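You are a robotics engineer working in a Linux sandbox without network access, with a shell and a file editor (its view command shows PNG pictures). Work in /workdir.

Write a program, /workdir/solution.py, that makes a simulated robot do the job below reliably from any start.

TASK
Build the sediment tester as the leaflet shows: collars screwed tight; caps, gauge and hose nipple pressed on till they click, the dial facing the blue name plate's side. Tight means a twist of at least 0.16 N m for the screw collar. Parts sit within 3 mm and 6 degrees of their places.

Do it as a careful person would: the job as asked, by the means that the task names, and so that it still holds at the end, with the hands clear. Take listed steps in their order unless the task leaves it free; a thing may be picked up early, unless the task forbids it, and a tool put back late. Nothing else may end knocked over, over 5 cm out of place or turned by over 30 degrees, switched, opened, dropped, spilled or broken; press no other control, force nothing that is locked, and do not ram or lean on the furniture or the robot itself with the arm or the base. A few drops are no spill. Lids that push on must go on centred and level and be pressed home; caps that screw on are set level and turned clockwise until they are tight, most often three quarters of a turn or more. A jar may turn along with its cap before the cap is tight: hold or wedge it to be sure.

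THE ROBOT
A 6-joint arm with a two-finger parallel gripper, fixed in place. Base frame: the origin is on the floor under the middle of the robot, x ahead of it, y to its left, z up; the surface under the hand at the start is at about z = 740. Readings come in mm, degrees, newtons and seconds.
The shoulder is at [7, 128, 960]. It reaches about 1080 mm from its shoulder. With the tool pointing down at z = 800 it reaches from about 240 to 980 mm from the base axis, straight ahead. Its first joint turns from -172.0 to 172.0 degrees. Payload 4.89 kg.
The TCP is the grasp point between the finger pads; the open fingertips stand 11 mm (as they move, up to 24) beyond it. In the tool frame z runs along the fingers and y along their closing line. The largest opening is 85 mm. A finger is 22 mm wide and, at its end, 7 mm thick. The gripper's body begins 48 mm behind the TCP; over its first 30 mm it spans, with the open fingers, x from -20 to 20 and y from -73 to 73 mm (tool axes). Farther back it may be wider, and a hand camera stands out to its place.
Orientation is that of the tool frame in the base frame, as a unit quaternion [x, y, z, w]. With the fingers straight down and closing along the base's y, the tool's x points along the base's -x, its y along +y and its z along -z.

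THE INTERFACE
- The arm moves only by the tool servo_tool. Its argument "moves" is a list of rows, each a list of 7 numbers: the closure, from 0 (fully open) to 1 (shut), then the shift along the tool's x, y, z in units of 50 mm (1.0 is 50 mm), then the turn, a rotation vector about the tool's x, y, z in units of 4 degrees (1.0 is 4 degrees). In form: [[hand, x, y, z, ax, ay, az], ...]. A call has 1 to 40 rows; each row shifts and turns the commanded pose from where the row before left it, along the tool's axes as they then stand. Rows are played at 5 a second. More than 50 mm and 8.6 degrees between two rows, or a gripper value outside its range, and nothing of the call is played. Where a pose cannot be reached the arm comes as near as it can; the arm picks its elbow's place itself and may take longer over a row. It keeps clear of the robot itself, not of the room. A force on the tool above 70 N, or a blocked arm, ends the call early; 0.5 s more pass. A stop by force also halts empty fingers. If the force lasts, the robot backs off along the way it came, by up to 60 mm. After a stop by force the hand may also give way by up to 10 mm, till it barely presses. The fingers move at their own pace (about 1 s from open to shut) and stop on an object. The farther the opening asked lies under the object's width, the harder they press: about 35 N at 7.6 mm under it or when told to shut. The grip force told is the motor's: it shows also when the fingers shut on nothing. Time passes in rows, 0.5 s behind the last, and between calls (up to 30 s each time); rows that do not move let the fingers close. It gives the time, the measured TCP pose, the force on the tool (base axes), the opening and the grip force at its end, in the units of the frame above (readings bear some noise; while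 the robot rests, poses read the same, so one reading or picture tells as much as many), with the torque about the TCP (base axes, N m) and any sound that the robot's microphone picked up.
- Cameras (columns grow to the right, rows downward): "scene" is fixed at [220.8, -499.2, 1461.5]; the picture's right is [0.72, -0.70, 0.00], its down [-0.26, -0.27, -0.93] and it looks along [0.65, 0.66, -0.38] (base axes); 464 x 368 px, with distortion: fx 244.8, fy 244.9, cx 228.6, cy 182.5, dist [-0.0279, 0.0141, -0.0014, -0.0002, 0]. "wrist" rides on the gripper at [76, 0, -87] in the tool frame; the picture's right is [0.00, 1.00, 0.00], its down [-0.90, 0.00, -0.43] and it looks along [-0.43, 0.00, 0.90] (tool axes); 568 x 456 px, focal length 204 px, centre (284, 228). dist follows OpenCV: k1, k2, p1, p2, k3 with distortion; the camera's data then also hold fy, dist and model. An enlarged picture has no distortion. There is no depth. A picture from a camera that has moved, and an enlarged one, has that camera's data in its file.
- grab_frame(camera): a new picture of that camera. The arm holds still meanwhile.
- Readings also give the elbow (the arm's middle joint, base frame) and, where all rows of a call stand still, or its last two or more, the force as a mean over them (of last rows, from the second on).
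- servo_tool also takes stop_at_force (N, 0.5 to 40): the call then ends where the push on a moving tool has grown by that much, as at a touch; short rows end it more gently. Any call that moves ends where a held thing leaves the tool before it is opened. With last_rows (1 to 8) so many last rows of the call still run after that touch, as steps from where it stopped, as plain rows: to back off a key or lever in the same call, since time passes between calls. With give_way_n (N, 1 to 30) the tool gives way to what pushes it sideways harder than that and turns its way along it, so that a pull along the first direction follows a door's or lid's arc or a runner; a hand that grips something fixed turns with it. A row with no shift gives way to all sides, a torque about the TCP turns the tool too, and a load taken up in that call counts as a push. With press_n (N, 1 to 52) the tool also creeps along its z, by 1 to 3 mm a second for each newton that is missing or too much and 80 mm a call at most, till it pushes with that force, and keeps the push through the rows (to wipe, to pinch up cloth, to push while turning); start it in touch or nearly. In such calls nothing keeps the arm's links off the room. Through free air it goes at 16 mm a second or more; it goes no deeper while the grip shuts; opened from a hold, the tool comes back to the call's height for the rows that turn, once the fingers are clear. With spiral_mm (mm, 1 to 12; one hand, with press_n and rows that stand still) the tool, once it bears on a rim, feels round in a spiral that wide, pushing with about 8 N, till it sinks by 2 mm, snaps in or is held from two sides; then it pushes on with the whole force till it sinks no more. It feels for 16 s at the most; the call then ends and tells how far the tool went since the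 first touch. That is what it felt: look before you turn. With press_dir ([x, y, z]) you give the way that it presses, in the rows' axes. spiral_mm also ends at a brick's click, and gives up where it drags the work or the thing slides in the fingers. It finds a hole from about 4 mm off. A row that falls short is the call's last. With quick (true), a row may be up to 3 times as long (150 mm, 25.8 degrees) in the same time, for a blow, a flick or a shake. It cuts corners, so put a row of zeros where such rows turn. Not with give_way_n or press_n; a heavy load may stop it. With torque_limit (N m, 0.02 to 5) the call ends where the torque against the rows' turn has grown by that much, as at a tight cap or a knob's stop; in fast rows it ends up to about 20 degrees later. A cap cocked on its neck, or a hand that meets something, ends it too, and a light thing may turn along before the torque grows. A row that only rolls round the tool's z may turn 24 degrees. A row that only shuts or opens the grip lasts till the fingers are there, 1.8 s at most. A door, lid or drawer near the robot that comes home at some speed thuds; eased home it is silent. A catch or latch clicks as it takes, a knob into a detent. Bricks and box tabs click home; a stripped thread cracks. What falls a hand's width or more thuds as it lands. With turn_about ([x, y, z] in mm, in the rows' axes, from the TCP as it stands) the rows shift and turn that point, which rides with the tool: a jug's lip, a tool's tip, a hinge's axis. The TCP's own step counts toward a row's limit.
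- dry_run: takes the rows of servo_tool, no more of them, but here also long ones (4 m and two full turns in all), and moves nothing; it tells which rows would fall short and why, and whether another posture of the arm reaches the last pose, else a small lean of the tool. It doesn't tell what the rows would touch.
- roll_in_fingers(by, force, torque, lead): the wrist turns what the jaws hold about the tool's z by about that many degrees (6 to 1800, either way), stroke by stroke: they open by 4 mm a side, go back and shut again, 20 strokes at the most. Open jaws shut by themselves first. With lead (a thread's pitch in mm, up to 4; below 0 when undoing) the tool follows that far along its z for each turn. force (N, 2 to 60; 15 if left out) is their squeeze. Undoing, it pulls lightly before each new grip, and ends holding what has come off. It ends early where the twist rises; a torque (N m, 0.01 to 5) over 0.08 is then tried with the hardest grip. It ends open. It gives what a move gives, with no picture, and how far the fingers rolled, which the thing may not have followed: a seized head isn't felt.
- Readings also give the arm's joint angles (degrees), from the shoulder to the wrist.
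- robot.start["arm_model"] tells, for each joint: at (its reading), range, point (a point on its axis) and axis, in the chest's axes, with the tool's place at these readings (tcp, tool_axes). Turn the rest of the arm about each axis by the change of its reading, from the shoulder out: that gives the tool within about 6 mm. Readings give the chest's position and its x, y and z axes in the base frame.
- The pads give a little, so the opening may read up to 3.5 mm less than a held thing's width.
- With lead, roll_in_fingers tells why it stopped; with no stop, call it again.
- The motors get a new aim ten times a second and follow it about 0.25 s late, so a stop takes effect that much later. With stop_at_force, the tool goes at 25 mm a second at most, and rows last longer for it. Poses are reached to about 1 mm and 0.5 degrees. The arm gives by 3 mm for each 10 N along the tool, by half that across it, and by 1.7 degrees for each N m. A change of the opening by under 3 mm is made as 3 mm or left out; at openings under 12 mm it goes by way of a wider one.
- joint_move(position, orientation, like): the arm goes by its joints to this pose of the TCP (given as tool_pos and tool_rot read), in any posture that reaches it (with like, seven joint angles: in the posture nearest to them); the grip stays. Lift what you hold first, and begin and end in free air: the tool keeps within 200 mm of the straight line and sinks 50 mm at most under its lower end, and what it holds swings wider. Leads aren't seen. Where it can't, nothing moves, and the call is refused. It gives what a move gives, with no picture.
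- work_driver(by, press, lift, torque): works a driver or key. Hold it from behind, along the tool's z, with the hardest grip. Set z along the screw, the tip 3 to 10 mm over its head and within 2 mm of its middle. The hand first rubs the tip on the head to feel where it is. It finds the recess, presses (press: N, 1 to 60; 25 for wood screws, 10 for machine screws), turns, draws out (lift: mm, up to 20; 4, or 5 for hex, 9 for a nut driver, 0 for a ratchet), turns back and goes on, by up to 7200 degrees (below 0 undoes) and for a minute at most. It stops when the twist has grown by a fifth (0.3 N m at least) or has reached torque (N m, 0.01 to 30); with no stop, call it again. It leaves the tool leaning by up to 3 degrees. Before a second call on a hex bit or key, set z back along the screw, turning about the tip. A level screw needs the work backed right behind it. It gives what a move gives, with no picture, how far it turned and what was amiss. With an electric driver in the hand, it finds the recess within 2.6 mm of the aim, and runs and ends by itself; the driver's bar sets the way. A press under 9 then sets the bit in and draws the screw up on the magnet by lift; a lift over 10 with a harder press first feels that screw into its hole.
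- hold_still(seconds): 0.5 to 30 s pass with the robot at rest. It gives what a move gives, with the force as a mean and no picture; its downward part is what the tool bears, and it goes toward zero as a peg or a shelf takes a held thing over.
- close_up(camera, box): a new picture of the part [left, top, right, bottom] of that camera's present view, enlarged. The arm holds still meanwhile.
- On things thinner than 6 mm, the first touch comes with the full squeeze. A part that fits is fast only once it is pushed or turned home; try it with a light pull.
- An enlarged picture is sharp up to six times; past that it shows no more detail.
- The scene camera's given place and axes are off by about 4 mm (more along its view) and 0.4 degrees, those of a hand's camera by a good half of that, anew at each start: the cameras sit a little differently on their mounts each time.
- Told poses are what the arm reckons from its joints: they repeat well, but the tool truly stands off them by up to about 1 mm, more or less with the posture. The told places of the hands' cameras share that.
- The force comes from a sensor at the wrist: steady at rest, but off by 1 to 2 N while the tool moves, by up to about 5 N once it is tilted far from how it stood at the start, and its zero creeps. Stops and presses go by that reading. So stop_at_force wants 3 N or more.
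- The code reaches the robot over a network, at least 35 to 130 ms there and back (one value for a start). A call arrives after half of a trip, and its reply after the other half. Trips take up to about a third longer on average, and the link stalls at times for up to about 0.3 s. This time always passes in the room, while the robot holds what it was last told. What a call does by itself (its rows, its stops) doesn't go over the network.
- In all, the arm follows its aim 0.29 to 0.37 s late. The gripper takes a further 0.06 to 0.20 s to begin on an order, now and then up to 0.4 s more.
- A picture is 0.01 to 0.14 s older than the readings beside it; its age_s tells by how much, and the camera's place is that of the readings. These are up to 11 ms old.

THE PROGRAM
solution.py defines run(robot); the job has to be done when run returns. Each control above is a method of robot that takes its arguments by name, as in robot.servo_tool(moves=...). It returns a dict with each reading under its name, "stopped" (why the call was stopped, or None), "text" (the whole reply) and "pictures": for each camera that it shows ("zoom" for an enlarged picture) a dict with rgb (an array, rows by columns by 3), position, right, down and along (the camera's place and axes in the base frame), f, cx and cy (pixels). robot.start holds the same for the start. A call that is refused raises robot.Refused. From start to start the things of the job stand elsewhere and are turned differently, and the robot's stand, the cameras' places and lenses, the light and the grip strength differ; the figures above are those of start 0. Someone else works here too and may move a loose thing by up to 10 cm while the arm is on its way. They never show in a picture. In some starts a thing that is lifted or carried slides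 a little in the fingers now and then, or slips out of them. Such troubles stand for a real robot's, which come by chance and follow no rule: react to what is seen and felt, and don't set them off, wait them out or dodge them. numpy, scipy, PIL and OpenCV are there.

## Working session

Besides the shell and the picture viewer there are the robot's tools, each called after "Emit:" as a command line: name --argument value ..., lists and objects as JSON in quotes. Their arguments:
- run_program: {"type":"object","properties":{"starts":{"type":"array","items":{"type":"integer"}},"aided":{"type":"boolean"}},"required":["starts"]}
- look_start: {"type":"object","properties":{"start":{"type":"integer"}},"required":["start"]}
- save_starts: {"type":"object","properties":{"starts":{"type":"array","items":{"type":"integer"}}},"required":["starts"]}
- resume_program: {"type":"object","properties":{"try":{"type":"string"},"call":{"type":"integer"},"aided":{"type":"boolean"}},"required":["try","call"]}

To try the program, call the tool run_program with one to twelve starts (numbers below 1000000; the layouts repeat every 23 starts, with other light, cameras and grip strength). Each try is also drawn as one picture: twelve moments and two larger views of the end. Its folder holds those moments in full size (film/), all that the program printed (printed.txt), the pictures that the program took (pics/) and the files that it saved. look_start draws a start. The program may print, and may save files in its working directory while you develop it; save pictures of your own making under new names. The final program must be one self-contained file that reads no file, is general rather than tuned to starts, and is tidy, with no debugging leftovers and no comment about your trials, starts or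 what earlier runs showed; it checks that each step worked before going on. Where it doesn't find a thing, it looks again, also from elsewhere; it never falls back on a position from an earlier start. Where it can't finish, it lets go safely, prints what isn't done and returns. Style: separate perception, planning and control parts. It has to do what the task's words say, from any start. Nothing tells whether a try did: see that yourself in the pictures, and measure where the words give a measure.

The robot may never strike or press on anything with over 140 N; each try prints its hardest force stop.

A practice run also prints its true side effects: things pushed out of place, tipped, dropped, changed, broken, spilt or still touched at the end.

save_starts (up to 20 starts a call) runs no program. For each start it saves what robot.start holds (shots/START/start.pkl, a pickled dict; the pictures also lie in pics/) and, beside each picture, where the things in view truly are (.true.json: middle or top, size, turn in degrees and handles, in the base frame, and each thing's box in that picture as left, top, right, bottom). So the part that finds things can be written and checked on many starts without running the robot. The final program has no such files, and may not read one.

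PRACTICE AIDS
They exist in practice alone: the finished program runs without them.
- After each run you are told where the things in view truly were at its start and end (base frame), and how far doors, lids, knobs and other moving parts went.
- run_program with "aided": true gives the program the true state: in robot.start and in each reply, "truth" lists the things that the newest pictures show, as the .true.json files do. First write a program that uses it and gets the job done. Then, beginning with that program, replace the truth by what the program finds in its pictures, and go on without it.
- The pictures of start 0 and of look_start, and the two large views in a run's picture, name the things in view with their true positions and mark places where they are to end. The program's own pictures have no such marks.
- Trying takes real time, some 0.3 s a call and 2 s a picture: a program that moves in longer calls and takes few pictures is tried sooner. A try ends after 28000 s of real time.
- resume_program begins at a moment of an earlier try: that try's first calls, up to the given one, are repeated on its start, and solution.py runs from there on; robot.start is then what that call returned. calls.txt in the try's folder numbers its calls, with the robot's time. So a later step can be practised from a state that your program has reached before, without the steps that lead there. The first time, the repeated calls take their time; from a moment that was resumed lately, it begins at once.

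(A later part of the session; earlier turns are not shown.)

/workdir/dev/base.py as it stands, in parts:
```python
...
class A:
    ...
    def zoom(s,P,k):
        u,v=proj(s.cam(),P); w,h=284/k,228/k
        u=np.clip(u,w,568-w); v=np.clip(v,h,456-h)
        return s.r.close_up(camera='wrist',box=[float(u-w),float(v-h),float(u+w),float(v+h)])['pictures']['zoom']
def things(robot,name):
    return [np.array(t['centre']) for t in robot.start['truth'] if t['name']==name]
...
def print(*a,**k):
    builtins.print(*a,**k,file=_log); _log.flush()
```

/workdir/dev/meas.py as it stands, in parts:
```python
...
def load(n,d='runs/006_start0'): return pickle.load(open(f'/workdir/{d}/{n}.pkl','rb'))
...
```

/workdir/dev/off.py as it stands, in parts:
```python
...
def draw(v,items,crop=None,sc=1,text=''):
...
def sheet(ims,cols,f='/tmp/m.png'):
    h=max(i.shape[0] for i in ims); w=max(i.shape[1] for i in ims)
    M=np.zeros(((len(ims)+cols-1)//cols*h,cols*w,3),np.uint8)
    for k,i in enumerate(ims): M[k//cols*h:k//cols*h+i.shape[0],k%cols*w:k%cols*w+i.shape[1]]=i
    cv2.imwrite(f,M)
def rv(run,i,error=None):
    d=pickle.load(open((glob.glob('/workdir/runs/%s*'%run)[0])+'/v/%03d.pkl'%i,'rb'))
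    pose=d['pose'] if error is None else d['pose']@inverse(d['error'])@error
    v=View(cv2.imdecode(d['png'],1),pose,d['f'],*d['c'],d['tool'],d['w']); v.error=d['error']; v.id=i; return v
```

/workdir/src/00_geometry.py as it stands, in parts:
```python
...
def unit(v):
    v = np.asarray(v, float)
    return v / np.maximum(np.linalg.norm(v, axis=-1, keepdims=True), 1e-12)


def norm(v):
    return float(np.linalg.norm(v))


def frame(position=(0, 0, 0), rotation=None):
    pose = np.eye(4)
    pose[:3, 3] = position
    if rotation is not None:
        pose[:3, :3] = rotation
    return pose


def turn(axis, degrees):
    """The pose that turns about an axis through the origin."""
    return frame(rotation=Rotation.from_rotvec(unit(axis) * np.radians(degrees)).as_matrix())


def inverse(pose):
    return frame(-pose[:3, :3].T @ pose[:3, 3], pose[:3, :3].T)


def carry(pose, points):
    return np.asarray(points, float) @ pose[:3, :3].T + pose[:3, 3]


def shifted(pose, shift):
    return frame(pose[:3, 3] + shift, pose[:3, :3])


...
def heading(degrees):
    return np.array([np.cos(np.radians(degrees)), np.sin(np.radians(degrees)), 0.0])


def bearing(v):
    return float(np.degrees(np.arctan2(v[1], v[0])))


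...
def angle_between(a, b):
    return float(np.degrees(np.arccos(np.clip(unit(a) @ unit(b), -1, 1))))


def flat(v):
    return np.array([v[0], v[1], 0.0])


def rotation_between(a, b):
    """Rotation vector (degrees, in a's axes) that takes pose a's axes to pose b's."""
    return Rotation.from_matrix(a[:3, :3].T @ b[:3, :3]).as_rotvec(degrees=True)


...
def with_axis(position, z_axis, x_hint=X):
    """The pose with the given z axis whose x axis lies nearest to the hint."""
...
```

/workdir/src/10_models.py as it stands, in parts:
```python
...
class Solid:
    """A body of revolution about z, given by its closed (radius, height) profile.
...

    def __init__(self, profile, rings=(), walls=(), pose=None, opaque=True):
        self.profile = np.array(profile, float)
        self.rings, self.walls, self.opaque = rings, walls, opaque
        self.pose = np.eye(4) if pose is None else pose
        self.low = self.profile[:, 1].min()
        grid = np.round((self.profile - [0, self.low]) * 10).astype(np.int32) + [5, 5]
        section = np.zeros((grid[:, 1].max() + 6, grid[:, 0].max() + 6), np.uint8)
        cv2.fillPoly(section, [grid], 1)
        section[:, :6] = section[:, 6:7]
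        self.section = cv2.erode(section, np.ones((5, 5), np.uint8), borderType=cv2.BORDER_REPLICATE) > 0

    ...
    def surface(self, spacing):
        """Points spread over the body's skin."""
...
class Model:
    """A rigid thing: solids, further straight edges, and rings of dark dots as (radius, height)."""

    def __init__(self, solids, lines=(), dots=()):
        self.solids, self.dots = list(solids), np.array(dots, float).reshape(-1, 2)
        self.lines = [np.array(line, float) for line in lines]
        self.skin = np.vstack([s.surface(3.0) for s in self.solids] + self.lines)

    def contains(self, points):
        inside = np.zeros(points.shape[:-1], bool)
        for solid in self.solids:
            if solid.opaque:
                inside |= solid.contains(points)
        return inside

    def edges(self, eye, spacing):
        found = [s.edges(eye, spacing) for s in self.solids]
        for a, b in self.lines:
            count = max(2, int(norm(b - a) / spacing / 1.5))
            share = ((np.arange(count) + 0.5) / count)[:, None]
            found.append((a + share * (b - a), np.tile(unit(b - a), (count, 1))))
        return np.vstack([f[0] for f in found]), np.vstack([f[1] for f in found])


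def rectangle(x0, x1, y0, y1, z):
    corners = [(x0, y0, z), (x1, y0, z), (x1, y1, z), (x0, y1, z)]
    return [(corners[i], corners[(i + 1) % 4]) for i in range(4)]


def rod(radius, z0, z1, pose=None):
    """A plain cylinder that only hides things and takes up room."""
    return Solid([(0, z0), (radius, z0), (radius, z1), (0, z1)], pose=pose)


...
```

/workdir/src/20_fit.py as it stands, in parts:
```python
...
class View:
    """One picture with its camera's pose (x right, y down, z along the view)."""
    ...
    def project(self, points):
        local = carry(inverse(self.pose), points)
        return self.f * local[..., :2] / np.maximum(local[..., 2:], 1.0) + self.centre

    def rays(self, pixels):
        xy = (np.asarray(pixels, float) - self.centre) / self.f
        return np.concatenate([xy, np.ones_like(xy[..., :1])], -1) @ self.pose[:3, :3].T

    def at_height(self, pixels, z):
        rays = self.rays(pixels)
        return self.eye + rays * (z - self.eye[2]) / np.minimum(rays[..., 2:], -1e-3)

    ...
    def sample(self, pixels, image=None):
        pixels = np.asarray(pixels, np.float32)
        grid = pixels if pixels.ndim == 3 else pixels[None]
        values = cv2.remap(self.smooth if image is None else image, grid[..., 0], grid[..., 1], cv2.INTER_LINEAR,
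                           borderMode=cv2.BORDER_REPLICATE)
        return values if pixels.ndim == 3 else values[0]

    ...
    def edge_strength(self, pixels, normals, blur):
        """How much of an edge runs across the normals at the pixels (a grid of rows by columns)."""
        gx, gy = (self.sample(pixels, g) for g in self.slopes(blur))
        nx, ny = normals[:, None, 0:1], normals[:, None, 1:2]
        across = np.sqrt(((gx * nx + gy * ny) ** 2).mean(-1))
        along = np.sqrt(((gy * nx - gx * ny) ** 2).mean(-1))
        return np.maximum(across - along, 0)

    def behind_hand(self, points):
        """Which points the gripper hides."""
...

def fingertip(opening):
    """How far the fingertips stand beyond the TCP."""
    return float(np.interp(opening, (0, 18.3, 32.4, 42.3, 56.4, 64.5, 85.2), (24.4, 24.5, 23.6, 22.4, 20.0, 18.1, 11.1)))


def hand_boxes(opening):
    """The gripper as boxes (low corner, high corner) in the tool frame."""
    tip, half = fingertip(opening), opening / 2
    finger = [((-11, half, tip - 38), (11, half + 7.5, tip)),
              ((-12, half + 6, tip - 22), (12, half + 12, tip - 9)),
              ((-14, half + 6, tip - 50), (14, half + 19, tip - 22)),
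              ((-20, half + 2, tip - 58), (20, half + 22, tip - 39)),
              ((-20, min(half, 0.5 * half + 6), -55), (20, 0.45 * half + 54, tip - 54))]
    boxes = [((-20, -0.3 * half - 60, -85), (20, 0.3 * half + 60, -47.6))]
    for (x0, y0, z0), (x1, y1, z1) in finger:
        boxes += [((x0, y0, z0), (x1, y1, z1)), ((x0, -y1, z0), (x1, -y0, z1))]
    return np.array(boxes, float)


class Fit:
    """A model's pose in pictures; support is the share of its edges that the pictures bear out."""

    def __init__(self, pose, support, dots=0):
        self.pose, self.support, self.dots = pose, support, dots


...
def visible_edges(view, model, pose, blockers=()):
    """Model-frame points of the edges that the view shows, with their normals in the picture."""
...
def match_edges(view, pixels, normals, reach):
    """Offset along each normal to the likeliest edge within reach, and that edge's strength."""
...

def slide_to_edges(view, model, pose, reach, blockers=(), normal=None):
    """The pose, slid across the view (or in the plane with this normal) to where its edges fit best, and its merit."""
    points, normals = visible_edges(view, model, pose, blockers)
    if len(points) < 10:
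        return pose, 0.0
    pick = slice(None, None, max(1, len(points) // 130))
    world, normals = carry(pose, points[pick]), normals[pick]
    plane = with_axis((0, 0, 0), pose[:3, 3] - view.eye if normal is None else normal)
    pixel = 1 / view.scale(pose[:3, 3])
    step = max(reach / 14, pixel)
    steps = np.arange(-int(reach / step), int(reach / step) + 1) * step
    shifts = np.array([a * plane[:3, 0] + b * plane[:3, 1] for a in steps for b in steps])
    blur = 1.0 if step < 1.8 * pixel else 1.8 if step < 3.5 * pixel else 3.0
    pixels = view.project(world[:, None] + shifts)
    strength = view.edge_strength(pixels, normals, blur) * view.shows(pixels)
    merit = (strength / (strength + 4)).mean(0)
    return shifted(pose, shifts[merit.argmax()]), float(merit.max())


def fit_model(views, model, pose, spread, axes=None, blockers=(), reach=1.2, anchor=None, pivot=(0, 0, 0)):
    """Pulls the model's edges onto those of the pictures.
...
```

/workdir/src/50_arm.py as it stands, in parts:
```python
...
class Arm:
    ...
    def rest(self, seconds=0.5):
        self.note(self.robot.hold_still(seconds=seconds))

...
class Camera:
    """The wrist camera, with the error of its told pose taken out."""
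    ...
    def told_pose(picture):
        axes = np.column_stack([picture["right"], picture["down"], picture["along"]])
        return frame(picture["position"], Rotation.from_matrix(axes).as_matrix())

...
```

```bash
cd /workdir && cat >> dev/off.py <<'EOF'
def survey(s):
    out=[]
    for f in sorted(glob.glob(f'/workdir/runs/005_start{s}/pics/*zoom.png')):
        p=json.load(open(f[:-4]+'.json')); told=Camera.told_pose(p)
        mount=frame((76,0,-87),np.column_stack([[0,1,0],[-.9035,0,-.4286],[-.4286,0,.9035]]))
        out.append(View(cv2.imread(f)[:,:,::-1].copy(),told,p['f'],p['cx'],p['cy'],told@inverse(mount),85))
    return out
EOF
cat > /tmp/v.py <<'EOF'
import sys; sys.path.insert(0,'/workdir/dev')
from off import *
ims=[]
for s in (0,3,6,9):
    for v in survey(s): ims.append(cv2.resize(v.rgb[:,:,::-1],None,fx=.9,fy=.9,interpolation=cv2.INTER_AREA)[:370])
print(v.eye,v.f,v.centre)
sheet(ims,3)
EOF
python3 /tmp/v.py; grep -h middle -c shots/0/pics/*scene*.true.json; python3 - <<'EOF'
import json,glob
z=set()
for f in glob.glob('/workdir/shots/*/pics/*.true.json'):
    d=json.load(open(f))
    for t in (d if isinstance(d,list) else d.get('things',[])):
        z.add((t['name'],(t.get('middle') or t.get('top'))[2]))
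print(sorted(z))
EOF
```

```text
[ 850.3  -23.2 1167. ] 306.0 [288.2 311. ]
0Traceback (most recent call last):
  File "<stdin>", line 6, in <module>
TypeError: 'NoneType' object is not subscriptable
```

View /tmp/m.png

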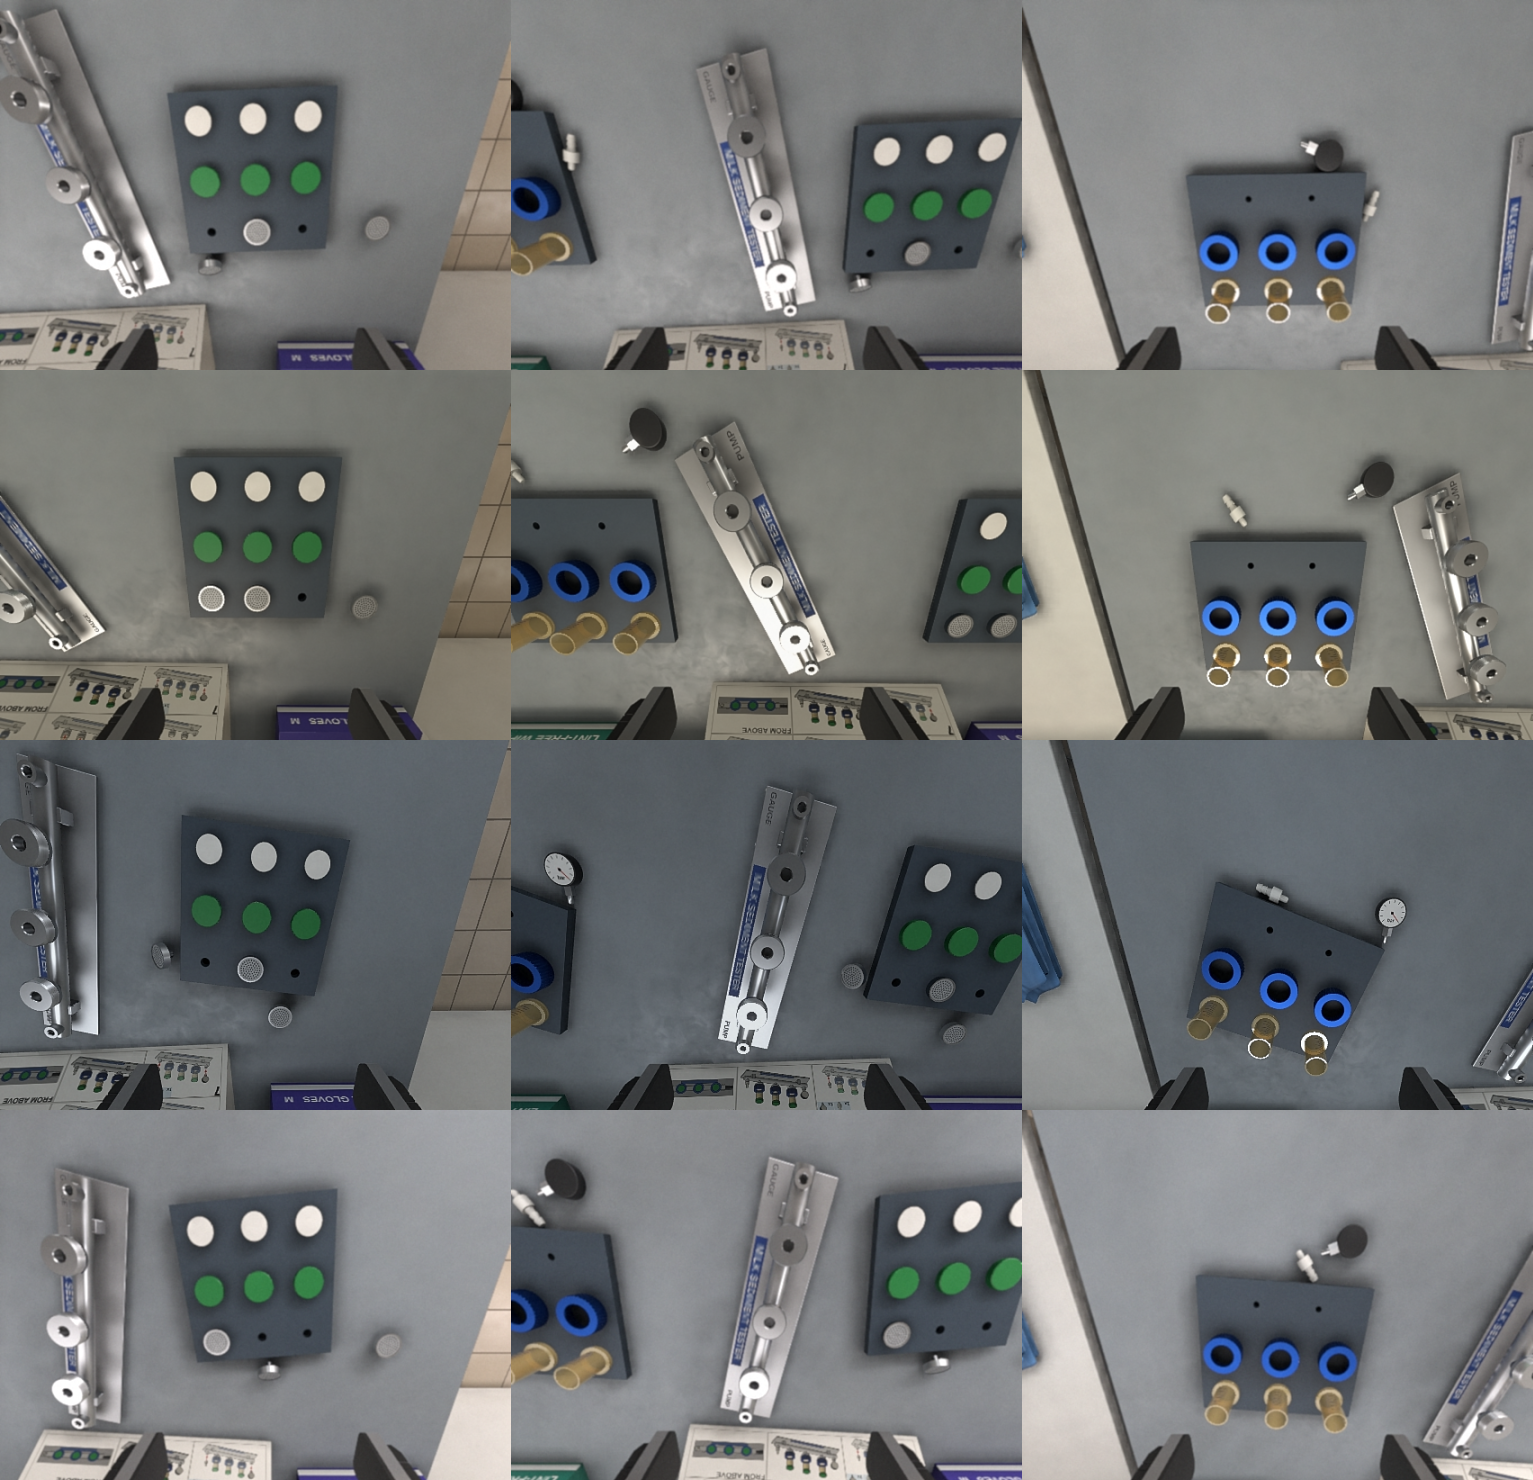

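```bash
cd /workdir && python3 - <<'EOF'
s=open('src/10_models.py').read()
s=s[:s.index('def rod(')]
s=s.replace('''        self.skin = np.vstack([s.surface(3.0) for s in self.solids] + self.lines)
''','''        self.skin = np.vstack([s.surface(3.0) for s in self.solids] + self.lines)
        self.middle = (self.skin.min(0) + self.skin.max(0)) / 2
        self.span = 2 * float(np.linalg.norm(self.skin - self.middle, axis=1).max())
''')
s=s.replace("def __init__(self, profile, rings=(), walls=(), pose=None, opaque=True):","def __init__(self, profile, rings=(), walls=(), pose=None):").replace("self.rings, self.walls, self.opaque = rings, walls, opaque","self.rings, self.walls = rings, walls")
s=s.replace('''            if solid.opaque:
                inside |= solid.contains(points)
''','''            inside |= solid.contains(points)
''')
s+='''class Block:
    """The room that something takes up: a box, or a cylinder about z, given by its half sizes."""

    def __init__(self, pose, half, is_round=False):
        self.pose, self.half, self.is_round = pose, np.array(half, float), is_round
        self.to_local, self.radius = inverse(pose), norm(half)

    def moved(self, pose):
        return Block(pose @ self.pose, self.half, self.is_round)

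    def distance(self, points):
        local = np.abs(carry(self.to_local, points))
        if self.is_round:
            local = np.stack([np.hypot(local[..., 0], local[..., 1]), local[..., 2]], -1)
        over = local - self.half
        return np.linalg.norm(np.maximum(over, 0), axis=-1) + np.minimum(over.max(-1), 0)

    def contains(self, points):
        return self.distance(points) < -0.4


def cylinder(radius, z0, z1, pose=np.eye(4)):
    return Block(pose @ frame((0, 0, (z0 + z1) / 2)), (radius, (z1 - z0) / 2), True)


def box(length, width, z0, z1, x=0.0):
    return Block(frame((x, 0, (z0 + z1) / 2)), (length / 2, width / 2, (z1 - z0) / 2))


class Grip:
    """Where the jaws can close on a part: across a centre, on two lines of contact of some half length.

    bites tell how far the fingertips may go beyond the centre; cost ranks the grips of one part.
    """

    def __init__(self, centre, closing, width, line, half, bites, cost=0.0):
        self.centre, self.closing, self.width = np.array(centre, float), closing, width
        self.line, self.half, self.bites, self.cost = line, half, bites, cost


class Kind:
    """A kind of thing: its looks, the room it takes, its grips and the ways it comes to rest.

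    tilts are the angles (about its x) at which it lies on a flat top, perch is its height in its place on a board.
    """

    def __init__(self, name, model, blocks, colour=None, count=1, grips=(), tilts=(), perch=None, is_round=True):
        self.name, self.model, self.blocks, self.colour, self.count = name, model, blocks, colour, count
        self.grips, self.perch, self.is_round = grips, perch, is_round
        self.rests = [frame(-carry(turn(X, tilt), model.skin)[:, 2].min() * Z) @ turn(X, tilt) for tilt in tilts]
        self.spins = np.array([turn(Z, a) for a in range(0, 360, 15 if is_round else 360)])


def board(name, length, width):
    top, foot = (rectangle(-length / 2, length / 2, -width / 2, width / 2, z) for z in (BOARD_TOP, 0))
    block = box(length, width, 0, BOARD_TOP)
    return Kind(name, Model([], top + foot, cores=[block]), [block], is_round=False)


# Each part has z along its axis, pointing up once it is fitted. Its origin is the middle
# of the face that it is fitted by, or of the shoulder above its stem.
SUPPORT = Kind(
    "pad support",
    Model([Solid([(0, -14), (4.5, -14), (6, -12.5), (6, 0), (19, 0), (19, 10.4), (17.1, 10.4), (16.3, 9.2), (16.3, 8.9),
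                  (0, 8.9)], rings=(1, 4, 5, 6), walls=(2, 4))], dots=[(3.4 * ring, 8.9) for ring in range(5)]),
    [cylinder(19, 0, 10.4), cylinder(6, -14, 0)], count=3, tilts=(0, 44, 90, 180), perch=0,
    grips=[Grip((0, 0, 5.2), Y, 38, Z, 5.2, (6, 3, 1))])
PAD = Kind(
    "cotton pad", Model([Solid([(0, 0), (15.95, 0), (15.95, 2), (0, 2)], rings=(1, 2))]),
    [cylinder(16, 0, 2)], count=3, tilts=(0,), perch=10,
    grips=[Grip((0, 0, 1), Y, 32, Z, 1, (3.5,))])
FUNNEL = Kind(
    "filter funnel",
    Model([Solid([(19.6, 0), (22, 0), (22, 9), (16.5, 9), (16.5, 75), (14.4, 75), (14.4, 5), (19.6, 5)],
                 rings=(1, 2, 4, 5), walls=(1, 3))]),
    [cylinder(22, 0, 9), cylinder(16.5, 9, 75)], "amber", 3, tilts=(0, 94.8, 180),
    grips=[Grip((0, 0, 54), Y, 33, Z, 20, (12, 7)), Grip((0, 0, 38), Y, 33, Z, 20, (9, 4), 0.5)])
COLLAR = Kind(
    "screw collar",
    Model([Solid([(22.6, 0), (27.8, 0), (27.8, 26.5), (27, 27.5), (17.25, 27.5), (17.25, 24.5), (22.6, 24.5)],
                 rings=(0, 1, 3, 4), walls=(1,))]),
    [cylinder(27.8, 0, 27.5)], "blue", 3, tilts=(0, 90, 180),
    grips=[Grip((0, 0, 17), Y, 55.5, Z, 10, (7, 3, -1, -3))])
CAP = Kind(
    "dust cap",
    Model([Solid([(17, 0), (20, 0), (20, 11), (19, 12), (0, 12), (0, 8), (17, 8)], rings=(0, 1, 2, 3), walls=(1,))]),
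    [cylinder(20, 0, 12)], "green", 3, tilts=(0, 90, 180),
    grips=[Grip((0, 0, 6), Y, 40, Z, 5, (6, 3, 0))])
NIPPLE = Kind(
    "hose nipple",
    Model([Solid([(0, -11), (2.8, -11), (4, -9), (4, 0), (9, 0), (9, 14), (6, 14), (4.2, 21), (5.8, 21), (4.2, 28),
                  (5.8, 28), (4.2, 35), (0, 35)], rings=(1, 4, 5, 8, 10, 11), walls=(2, 4, 6, 8, 10))]),
    [cylinder(9, 0, 14), cylinder(4, -11, 0), cylinder(5.8, 14, 35)], tilts=(90,), perch=0,
    grips=[Grip((0, 0, 7), Y, 18, Z, 7, (6, 4, 2)), Grip((0, 0, 29), Y, 11.6, Z, 4, (5,), 4)]
    + [Grip((0, 0, 12), carry(turn(Y, skew), Z), 46.5, Y, 3, (6,), 4 + abs(skew) / 5) for skew in (0, -12, 12, -24, 24)])
# The gauge's dial looks along its -y.
DIAL = frame((0, 0, 32)) @ turn(X, 90)
NUT = [8.08 * heading(30 + 60 * i) for i in range(6)]
GAUGE = Kind(
    "vacuum gauge",
    Model([Solid([(0, -9), (18.5, -9), (20, -7.5), (20, 7.5), (18.5, 9), (0, 9)], rings=(2, 3), walls=(2,), pose=DIAL),
           Solid([(0, -11), (2.8, -11), (4, -9), (4, 0), (7, 0), (7, 13), (0, 13)], rings=(1,), walls=(2,))],
          lines=[(c, c + 12 * Z) for c in NUT] + [(NUT[i - 1], NUT[i]) for i in range(6)]),
    [cylinder(20, -9, 9, DIAL), cylinder(8, 0, 12), cylinder(4, -11, 0)], tilts=(90, -90), perch=0, is_round=False,
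    grips=[Grip((0, 0, 32), carry(turn(Y, a), X), 40, Y, 7.5, (6, 4, 2)) for a in range(0, 360, 15)]
    + [Grip((0, 0, 32), side * Y, 18, Z, 15, (8,)) for side in (-1, 1)])
PARTS = (SUPPORT, PAD, FUNNEL, COLLAR, CAP, GAUGE, NIPPLE)

BOARD_TOP = 20.0
PAD_BOARD, FUNNEL_BOARD = board("pad board", 220, 220), board("funnel board", 260, 220)

# The manifold has its origin on the bench, x toward the pump port and the name plate on the -y side.
STATIONS = [frame((x, 0, 80)) for x in (0, -90, 90)]
PORTS = {GAUGE: frame((-158, 0, 58)), NIPPLE: frame((158, 0, 58))}
PLATE_TOP = 8.0
BOSS_PROFILE = [(0, -30), (9, -30), (9, -22), (22, -18), (22, -2), (20.5, 0), (7.8, 0), (6.7, -1.05), (6.7, -15), (0, -15)]
PORT_PROFILE = [(0, -15), (9.5, -15), (9.5, 0), (5.5, 0), (4.5, -1.1), (4.5, -12), (0, -12)]
BOSS, PORT = Model([Solid(BOSS_PROFILE, rings=(4, 5, 6, 7))]), Model([Solid(PORT_PROFILE, rings=(2, 3, 4))])
PIPE = cylinder(14, -178, 178, frame((0, 0, 34)) @ turn(Y, 90))
MANIFOLD = Kind(
    "manifold",
    Model([Solid(BOSS_PROFILE, rings=(4, 7), pose=pose) for pose in STATIONS]
          + [Solid(PORT_PROFILE, rings=(2, 4), pose=pose) for pose in PORTS.values()],
          rectangle(-180, 180, -45, 45, PLATE_TOP), cores=[PIPE]),
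    [box(360, 90, 0, PLATE_TOP), PIPE] + [box(14, 36, 0, 36, x) for x in (-135, 135)]
    + [cylinder(22, -40, 0, pose) for pose in STATIONS] + [cylinder(9.5, -20, 0, pose) for pose in PORTS.values()],
    is_round=False)
NAME_PLATE = np.array([(x, y, PLATE_TOP) for x in range(-90, 91, 4) for y in (-39, -35, -31)], float)
FIXTURES = (PAD_BOARD, FUNNEL_BOARD, MANIFOLD)


class Thing:
    """Something on the bench, where it was last seen. seat is the place in the tester that it has taken."""

    def __init__(self, kind, pose):
        self.kind, self.pose, self.seat = kind, pose, None

    @property
    def middle(self):
        return carry(self.pose, self.kind.model.middle)

    @property
    def tilt(self):
        return angle_between(self.pose[:3, 2], Z)

    @property
    def blocks(self):
        return [block.moved(self.pose) for block in self.kind.blocks]
'''
s=s.replace('''    """A rigid thing: solids, further straight edges, and rings of dark dots as (radius, height)."""

    def __init__(self, solids, lines=(), dots=()):
        self.solids, self.dots = list(solids), np.array(dots, float).reshape(-1, 2)''','''    """A rigid thing's looks: solids, straight edges, rings of dark dots as (radius, height), cores that only hide."""

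    def __init__(self, solids, lines=(), dots=(), cores=()):
        self.solids, self.cores, self.dots = list(solids), list(cores), np.array(dots, float).reshape(-1, 2)''')
s=s.replace("        for solid in self.solids:\n            inside","        for solid in self.solids + self.cores:\n            inside")
open('src/10_models.py','w').write(s)

s=open('src/20_fit.py').read()
i,j=s.index('def fingertip('),s.index('class Fit:')
hand=s[i:j]; s=s[:i]+s[j:]
open('src/20_fit.py','w').write(s)
hand=hand.replace("(24.4, 24.5, 23.6, 22.4, 20.0, 18.1, 11.1)","(23.8, 23.9, 23.0, 21.8, 19.4, 17.5, 10.5)").replace("np.array(boxes, float)\n\n\n","np.array(boxes, float)\n")
open('src/15_hand.py','w').write("\n\n"+hand)
EOF
cat > src/30_search.py <<'EOF'


def camera_error(views, model, pose):
    """The error of the camera's told pose, from views of one upright thing; with the thing's place and the misfit."""
    sights = []
    for view in views:
        fit = fit_model([view], model, slide_to_edges(view, model, pose, 9)[0], np.array([9, 9, 9, 0.01, 0.01, 0.01]))
        if fit.support > 0.6:
            sights.append((view.pose, carry(inverse(view.pose), fit.pose[:3, 3])))

    def error_of(x):
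        return frame(x[:3], Rotation.from_rotvec(x[3:6], degrees=True).as_matrix())

    def misfits(x):
        gaps = [x[:3] / 3, x[3:6] / 0.3, x[9:] / 0.003]
        for camera, seen in sights:
            gap = carry(inverse(camera @ error_of(x)), pose[:3, 3] + x[6:9]) - seen * (1 + x[9])
            gaps.append(gap @ with_axis((0, 0, 0), seen)[:3, :3] / (0.12, 0.12, 0.45))
        return np.concatenate(gaps)

    if len(sights) < max(6, len(views) - 1):
        return np.eye(4), pose, np.inf
    found = least_squares(misfits, np.zeros(10), x_scale="jac")
    return error_of(found.x), shifted(pose, found.x[6:9]), float(np.sqrt(np.mean(found.fun ** 2)))


def edge_merit(view, model, pose, blockers=()):
    """How clearly the picture shows the model's edges, from 0 to 1."""
    points, normals = visible_edges(view, model, pose, blockers)
    if len(points) < 10:
        return 0.0
    gap, strength = match_edges(view, view.project(carry(pose, points)), normals, 2.0)
    return float(np.mean(strength / (strength + 2) * np.exp(-(gap / 1.5) ** 2)))


def outline(view, points, margin=0.0):
    """The mask of the picture's part that a convex thing covers, with a margin in mm."""
    mask = np.zeros(view.rgb.shape[:2], np.uint8)
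    if (carry(inverse(view.pose), points)[:, 2] > 20).all():
        hull = cv2.convexHull(np.round(view.project(points)).astype(np.int32))
        cv2.fillConvexPoly(mask, hull, 1)
        cv2.polylines(mask, [hull], True, 1, max(1, int(2 * margin * view.scale(points.mean(0)))))
    return mask > 0


def open_pixels(view):
    """The mask of the pixels that the hand does not cover."""
    grid = np.stack(np.meshgrid(*(np.arange(2, n, 4) for n in view.size)), -1)
    covered = cv2.dilate(view.behind_hand(view.eye + 300 * view.rays(grid)).astype(np.uint8), np.ones((5, 5), np.uint8))
    return cv2.resize(covered, tuple(int(n) for n in view.size), interpolation=cv2.INTER_NEAREST) == 0


def find_rectangles(view, length, width, z, count=3):
    """The likeliest poses of a rectangle that lies level at a height."""
    cell, side = 2.5, 480
    tone = cv2.GaussianBlur(np.sqrt(view.rgb.astype(np.float32).mean(2) + 10) * 22, (0, 0), 0.8)
    tone[~open_pixels(view)] = np.nan
    centre = view.at_height(view.size / 2, z)
    lens = np.array([[view.f, 0, view.centre[0]], [0, view.f, view.centre[1]], [0, 0, 1]]) @ inverse(view.pose)[:3]
    halves = [int(round(size / cell / 2)) for size in (length, width)]
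    found = []
    for yaw in range(0, 180, 2):
        plane = frame(centre) @ turn(Z, yaw) @ frame((-cell * side / 2, -cell * side / 2, 0))
        to_picture = lens @ plane[:, [0, 1, 3]] * [cell, cell, 1]
        level = cv2.warpPerspective(tone, to_picture, (side, side), flags=cv2.INTER_LINEAR | cv2.WARP_INVERSE_MAP,
                                    borderValue=np.nan)
        slopes = [np.nan_to_num(np.abs(cv2.Sobel(level, cv2.CV_32F, dx, 1 - dx, scale=1 / 8))) for dx in (1, 0)]
        merit = 1.0
        for axis in (0, 1):
            edge = np.maximum(slopes[axis] - 2 * slopes[1 - axis], 0)
            run = 2 * halves[1 - axis]
            edge = cv2.blur(edge / (edge + 2), (run, 1) if axis else (1, run)) + 0.02
            merit = merit * np.roll(edge, halves[axis], 1 - axis) * np.roll(edge, -halves[axis], 1 - axis)
        row, col = np.unravel_index(merit.argmax(), merit.shape)
        found.append((merit[row, col], plane @ frame((cell * col, cell * row, 0))))
    poses = []
    for _, pose in sorted(found, key=lambda f: -f[0]):
        if len(poses) < count and all(norm(pose[:3, 3] - other[:3, 3]) > 15 for other in poses):
            poses.append(pose)
    return poses


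def hues(rgb, grey):
    """Masks of the green, blue and amber ones among colours, given the picture's grey."""
    r, g, b = np.moveaxis((rgb + 6) / (grey + 6), -1, 0)
    return {"green": (g > 1.35 * r) & (g > 1.25 * b), "blue": (b > 1.55 * r) & (b > 1.15 * g),
            "amber": (r > 1.35 * b) & (g > 1.2 * b)}


def bench_grey(view):
    return np.median(view.smooth[open_pixels(view)][::7], 0)


LEVEL_FIT = np.array([8, 8, 0.5, 0.05, 0.05, 3])


def find_fixture(view, kind, bench):
    """The pose of a board or of the manifold, if the view shows it."""
    plate = kind.blocks[0]
    top = 2 * plate.half[2]
    best, best_merit = None, 0.3
    for pose in find_rectangles(view, *(2 * plate.half[:2]), bench + top):
        pose = fit_model([view], kind.model, shifted(pose, -top * Z), LEVEL_FIT, reach=6).pose
        if kind is MANIFOLD:
            sides = [pose, pose @ turn(Z, 180)]
            blue = [hues(view.sample(view.project(carry(side, NAME_PLATE))), bench_grey(view))["blue"].mean() for side in sides]
            pose, plausible = sides[int(np.argmax(blue))], max(blue) > 0.12 + 2 * min(blue)
        else:
            rim = np.array([a + share * (b - a) for a, b in kind.model.lines[:4] for share in np.linspace(0.1, 0.9, 9)])
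            inner, outer = (view.sample(view.project(carry(pose, rim * [k, k, 1]))).mean(1) for k in (0.93, 1.3))
            plausible = np.median(inner / outer) < 0.88 and np.median(np.abs(np.diff(inner))) < 0.05 * inner.mean()
        merit = edge_merit(view, kind.model, pose)
        if plausible and merit > best_merit:
            best, best_merit = pose, merit
    return best


def oddness(view, things):
    """How much each pixel stands out from the bench or board around it, and which pixels known things explain."""
    known = ~open_pixels(view)
    bare, grounds = ~known, []
    for thing in things:
        skin = carry(thing.pose, thing.kind.model.skin)
        if thing.kind in (PAD_BOARD, FUNNEL_BOARD):
            top = skin[thing.kind.model.skin[:, 2] > 1]
            grounds.append(outline(view, top.mean(0) + 0.96 * (top - top.mean(0))))
            covered = outline(view, skin, 2)
            known, bare = known | (covered & ~grounds[-1]), bare & ~covered
        else:
            known |= outline(view, skin, 5)
    tone = np.clip(np.sqrt(view.smooth + 10) * 15, 0, 255).astype(np.uint8)
    scale = view.scale(view.at_height(view.size / 2, things[0].pose[2, 3]))
    contrast = np.zeros(tone.shape[:2], np.float32)
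    for ground in [bare] + grounds:
        shown = ground & ~known
        if shown.any():
            filled = np.where(shown[..., None], tone, np.median(tone[shown], 0).astype(np.uint8))
            around = cv2.medianBlur(filled, 2 * int(min(50 * scale, 100)) + 1)
            contrast[shown] = cv2.absdiff(tone, around).max(2)[shown]
    slope = np.sqrt(sum(g ** 2 for g in view.slopes(1.0)).mean(2))
    odd = np.clip((contrast - 4) / 16, 0, 0.6) + np.clip((slope - 1.2) / 4, 0, 0.6)
    return odd * ~known, known


def find_spots(view, things, bench):
    """Places in an overview where a small thing may lie, as (pixel, colour, strength), and places of bare bench."""
    odd, known = oddness(view, things)
    scale = view.scale(view.at_height(view.size / 2, bench))
    heap = cv2.GaussianBlur(odd.astype(np.float32), (0, 0), 11 * scale)
    peaks = np.argwhere((heap == cv2.dilate(heap, np.ones((int(25 * scale),) * 2, np.uint8))) & (heap > 0.1))[:, ::-1]
    grey = bench_grey(view)
    ring, disc = (np.array([r * heading(a) for r in radii for a in range(0, 360, 10)]) for radii in ((42, 50), (4, 9, 14, 19, 24)))
    spots = []
    for pixel in peaks:
        centre = view.at_height(pixel, bench + 12)
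        if np.median(view.sample(view.project(centre + ring), odd.astype(np.float32))) < 0.2:
            shares = {name: mask.mean() for name, mask in hues(view.sample(view.project(centre + disc)), grey).items()}
            colour = max(shares, key=shares.get)
            spots.append((pixel.astype(float), colour if shares[colour] > 0.2 else None, float(heap[pixel[1], pixel[0]])))
    plain = (odd < 0.15) & ~known & (np.abs(view.smooth / grey - 1).max(2) < 0.22)
    room = cv2.distanceTransform(np.pad(plain, 1).astype(np.uint8), cv2.DIST_L2, 3)[1:-1, 1:-1]
    stride = int(25 * scale)
    free = np.argwhere(room[::stride, ::stride] > 55 * scale)[:, ::-1] * stride
    return spots, view.at_height(free, bench)


def resting_poses(kind, ground, on_board):
    """The poses, over the origin, in which a part may lie on a top of that height."""
    rests = kind.rests + ([frame(kind.perch * Z)] if on_board and kind.perch is not None else [])
    return [frame(ground * Z) @ turn(Z, yaw) @ rest for rest in rests
            for yaw in range(0, 360, 360 if kind.is_round and abs(rest[2, 2]) > 0.999 else 20)]


def resting_spread(kind, pose):
    """How far a fit may move a part that rests in this pose."""
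    tilt = 0.3 if abs(pose[2, 2]) > 0.999 else 2.0
    return np.array([8, 8, 0.5, tilt, tilt, 0.01 if kind.is_round and tilt < 1 else 15])


def identify(view, ray, kinds, grounds, blockers):
    """The part that best explains the picture near a ray (eye, direction), with the merit of the match."""
    eye, way = ray
    guesses = []
    for kind, (ground, on_board) in itertools.product(kinds, grounds):
        for pose in resting_poses(kind, ground, on_board):
            middle = carry(pose, kind.model.middle)
            pose = shifted(pose, eye + way * (middle[2] - eye[2]) / way[2] - middle)
            guesses.append((*slide_to_edges(view, kind.model, pose, 0.2 * kind.model.span + 7, normal=Z, steps=9), kind))
    best, best_merit = None, 0.0
    for kind in kinds:
        for pose, _, _ in sorted((g for g in guesses if g[2] is kind), key=lambda g: -g[1])[:6]:
            fit = fit_model([view], kind.model, pose, resting_spread(kind, pose), blockers=blockers, reach=3,
                            pivot=kind.model.middle)
            merit = edge_merit(view, kind.model, fit.pose, blockers) + 0.3 * min(fit.dots / 61, 1)
            if merit > best_merit:
                best, best_merit = Thing(kind, fit.pose), merit
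    return best, best_merit
EOF
python3 - <<'EOF'
s=open('/workdir/src/20_fit.py').read()
s=s.replace("def slide_to_edges(view, model, pose, reach, blockers=(), normal=None):","def slide_to_edges(view, model, pose, reach, blockers=(), normal=None, steps=14):").replace('''    step = max(reach / 14, pixel)
    steps = np.arange(-int(reach / step), int(reach / step) + 1) * step
    shifts = np.array([a * plane[:3, 0] + b * plane[:3, 1] for a in steps for b in steps])''','''    step = max(reach / steps, pixel)
    ticks = np.arange(-int(reach / step), int(reach / step) + 1) * step
    shifts = (ticks[:, None, None] * plane[:3, 0] + ticks[:, None] * plane[:3, 1]).reshape(-1, 3)''')
open('/workdir/src/20_fit.py','w').write(s)
EOF
cat > /tmp/v.py <<'EOF'
import sys,time; sys.path.insert(0,'/workdir/dev')
from off import *
E0=pickle.load(open('/tmp/E.pkl','rb'))
for sub in (range(1,10),[1,2,3,4,5,6,9]):
    E,p,r=camera_error([rv('012',i) for i in sub],PAD.model,frame((391,400,770))); print(E[:3,3],rotation_between(np.eye(4),E),p[:3,3],r)
ims=[]
for s in range(12):
    for k,v in enumerate(survey(s)):
        t=time.time(); things=[]
        for kind in FIXTURES:
            p=find_fixture(v,kind,740)
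            if p is not None: things.append(Thing(kind,p))
        print(s,k,[(t.kind.name[:3],*t.pose[:2,3].round().astype(int).tolist(),round(bearing(t.pose[:3,0])),round(edge_merit(v,t.kind.model,t.pose),2)) for t in things],round(time.time()-t,1))
        pickle.dump([(FIXTURES.index(t.kind),t.pose) for t in things],open(f'/tmp/fx{s}_{k}.pkl','wb'))
EOF
python3 /tmp/v.py
```

```text
[ 0.09 -1.29  1.71] [0.37 0.04 0.18] [391.51 400.75 770.78] 0.8575279673750718
[ 0.53 -1.6   1.8 ] [ 0.26 -0.12  0.1 ] [391.5  400.74 770.82] 0.5945600320554586
0 0 [('pad', 437, 455, 47, 0.57), ('fun', 458, 436, 138, 0.41)] 1.3
0 1 [('pad', 440, 452, 137, 0.43), ('fun', 457, 436, 138, 0.39)] 1.3
0 2 [] 1.3
1 0 [('pad', 419, 506, 135, 0.54), ('fun', 434, 491, 135, 0.39)] 1.3
1 1 [('man', 729, 231, -135, 0.73)] 1.3
1 2 [] 1.3
2 0 [('pad', 349, 529, 40, 0.49), ('fun', 352, 531, 41, 0.33)] 1.3
2 1 [('pad', 353, 524, 131, 0.58), ('fun', 355, 526, 41, 0.38)] 1.4
2 2 [('pad', 844, 41, 45, 0.38)] 1.4
3 0 [('pad', 469, 570, 135, 0.39), ('fun', 483, 584, 45, 0.35)] 1.4
3 1 [('man', 732, 295, -109, 0.61)] 1.3
3 2 [('fun', 924, 107, 135, 0.49)] 1.3
4 0 [('pad', 441, 405, 147, 0.53), ('fun', 452, 422, 57, 0.38)] 1.3
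4 1 [('man', 685, 213, 0, 0.69)] 1.3
4 2 [('pad', 949, -109, 126, 0.43), ('fun', 946, -97, 125, 0.4)] 1.3
5 0 [('pad', 430, 605, 135, 0.47), ('fun', 416, 620, 135, 0.39)] 1.3
5 1 [] 1.3
5 2 [('fun', 886, 156, 135, 0.53)] 1.3
6 0 [('pad', 451, 565, 128, 0.52), ('fun', 469, 542, 128, 0.44)] 1.3
6 1 [('pad', 455, 559, 128, 0.56), ('fun', 460, 562, 38, 0.36), ('man', 657, 374, 32, 0.75)] 1.3
6 2 [] 1.3
7 0 [('pad', 415, 521, 141, 0.53), ('fun', 427, 535, 51, 0.36)] 1.3
7 1 [('man', 710, 361, -36, 0.73)] 1.3
7 2 [] 1.2
8 0 [('pad', 429, 568, 36, 0.47), ('fun', 417, 584, 127, 0.41)] 1.2
8 1 [] 1.3
8 2 [] 1.3
9 0 [('pad', 490, 463, 140, 0.42), ('fun', 514, 443, 140, 0.4)] 1.3
9 1 [('pad', 501, 455, 140, 0.34), ('man', 710, 322, 31, 0.69)] 1.3
9 2 [] 1.3
10 0 [('pad', 355, 565, 135, 0.57), ('fun', 375, 546, 135, 0.44)] 1.4
10 1 [] 1.3
10 2 [] 1.3
11 0 [('pad', 429, 476, 122, 0.58), ('fun', 419, 493, 122, 0.47)] 1.3
11 1 [('man', 662, 223, 14, 0.71)] 1.3
11 2 [('pad', 904, -9, 139, 0.32), ('fun', 927, -29, 139, 0.52)] 1.3
```

```bash
cd /workdir && cat > /tmp/v.py <<'EOF'
import sys,time; sys.path.insert(0,'/workdir/dev')
from off import *
ims=[]
for s,k,kind in ((0,0,PAD_BOARD),(0,1,MANIFOLD),(0,2,FUNNEL_BOARD),(5,1,MANIFOLD),(8,2,FUNNEL_BOARD),(10,1,MANIFOLD)):
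    v=survey(s)[k]; top=2*kind.blocks[0].half[2]
    ps=[fit_model([v],kind.model,shifted(p,-top*Z),LEVEL_FIT,reach=6).pose for p in find_rectangles(v,*(2*kind.blocks[0].half[:2]),740+top)]
    print([(p[:2,3].round(),round(edge_merit(v,kind.model,p),2),[hues(v.sample(v.project(carry(q,NAME_PLATE))),bench_grey(v))['blue'].mean().round(2) for q in (p,p@turn(Z,180))]) for p in ps])
    ims.append(draw(v,[(kind.model,ps[0])])[:420])
sheet(ims,3)
EOF
python3 /tmp/v.py | sed 's/np.float64//g; s/array//g'
```

```text
[(([437., 455.]), 0.57, [(0.0), (0.0)]), (([450., 462.]), 0.18, [(0.0), (0.0)]), (([448., 445.]), 0.15, [(0.0), (0.0)])]
[(([606., 295.]), 0.63, [(0.07), (0.0)]), (([441., 359.]), 0.19, [(0.0), (0.0)]), (([457., 374.]), 0.14, [(0.0), (0.0)])]
[(([878.,   0.]), 0.39, [(0.59), (0.0)]), (([882.,  -9.]), 0.23, [(0.55), (0.0)]), (([903.,  -2.]), 0.39, [(0.0), (0.32)])]
[(([697., 364.]), 0.66, [(0.0), (0.07)]), (([848., 449.]), 0.19, [(0.0), (0.0)]), (([785., 412.]), 0.2, [(0.0), (0.0)])]
[(([925., 107.]), 0.5, [(0.57), (0.0)]), (([932., 128.]), 0.38, [(0.26), (0.0)]), (([1134.,   76.]), 0.2, [(0.0), (0.0)])]
[(([667., 382.]), 0.69, [(0.04), (0.0)]), (([850., 496.]), 0.27, [(0.0), (0.0)]), (([796., 562.]), 0.26, [(0.0), (0.0)])]
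```

View /tmp/m.png

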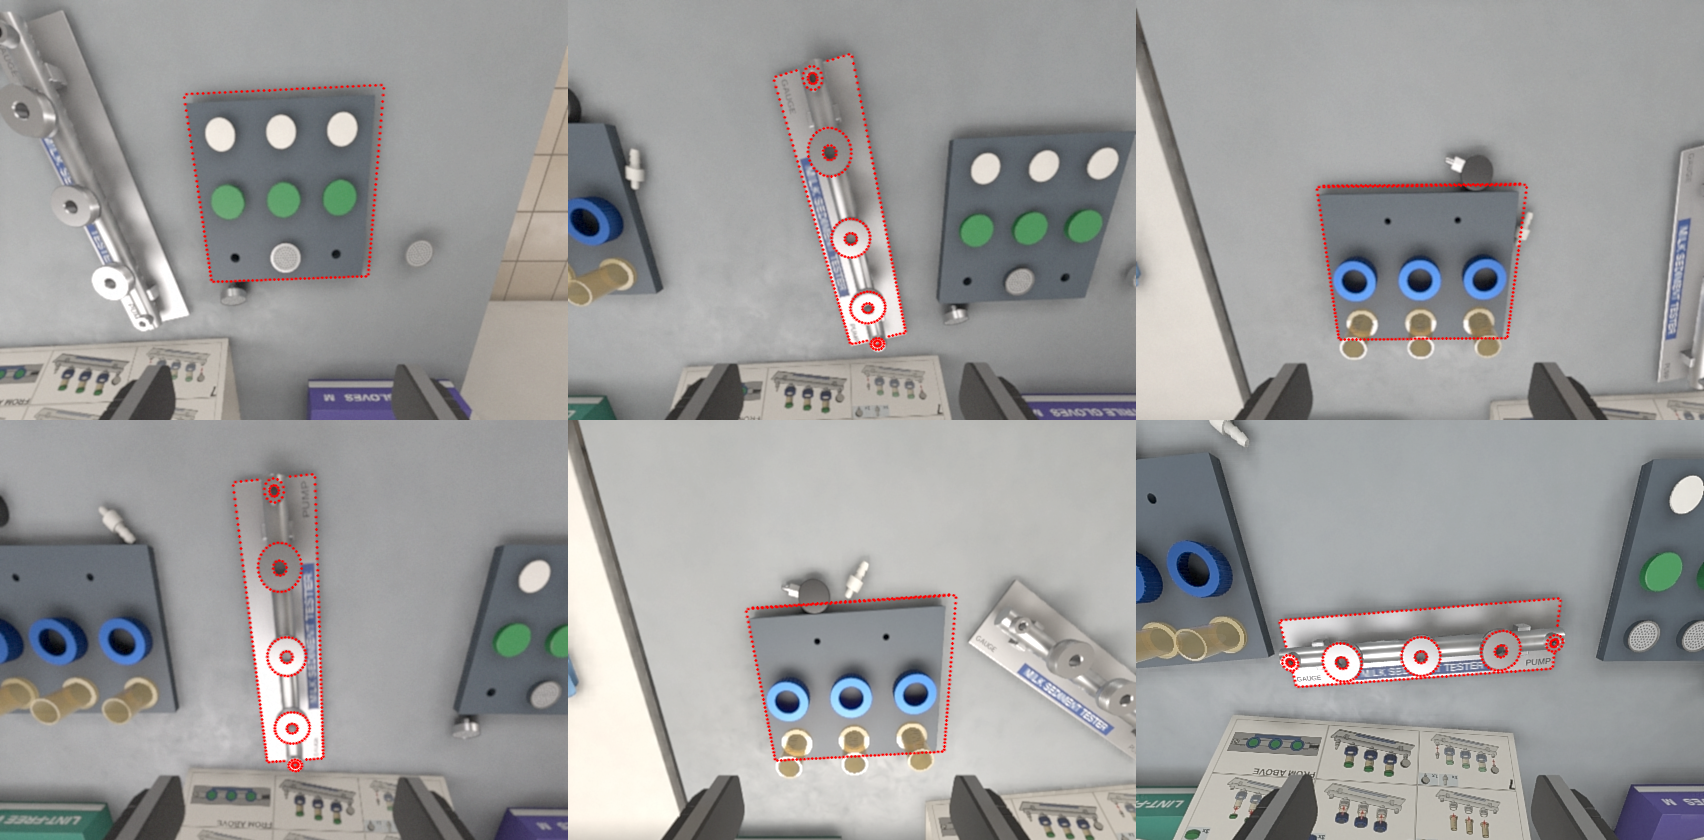

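```bash
cd /workdir && cat > /tmp/v.py <<'EOF'
import sys,time; sys.path.insert(0,'/workdir/dev')
from off import *
for s in range(12):
  o=[]
  for k,L in ((0,210),(2,250)):
    v=survey(s)[k]
    p=shifted(find_rectangles(v,L,210,760)[0],-20*Z); b=board('b',L,210)
    p=fit_model([v],b.model,p,LEVEL_FIT,reach=6).pose
    e=[]
    for a,c in b.model.lines[:4]:
        P=carry(p,np.linspace(a,c,40)[3:-3]); n=unit(flat(P.mean(0)-p[:3,3])); offs=np.arange(-10,10,.25)
        px=v.project(P[:,None]+offs[:,None]*n); al=unit(px[-1,0]-px[0,0]); st=v.edge_strength(px,np.tile(al[::-1]*[-1,1],(len(P),1)),1.0)
        e.append(offs[np.median(st,0).argmax()])
    o.append((L+e[1]+e[3],210+e[0]+e[2]))
  print(s,np.array(o).ravel())
EOF
python3 /tmp/v.py; grep -h -o '"name": "[a-z]* board"[^}]*' shots/*/pics/*.true.json | head -3
```

```text
0 [220.   211.25 252.5  211.75]
1 [219.5  210.25 250.   209.75]
2 [211.75 220.   251.5  210.75]
3 [208.   216.75 246.5  206.  ]
4 [219.25 210.75 251.   209.75]
5 [209.75 216.   249.   210.  ]
6 [211.   219.75 250.5  209.25]
7 [211.   220.25 251.75 210.75]
8 [217.75 209.   248.5  208.  ]
9 [209.   208.75 248.5  207.  ]
10 [211.75 215.75 251.25 210.75]
11 [210.75 220.   251.   210.5 ]
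```

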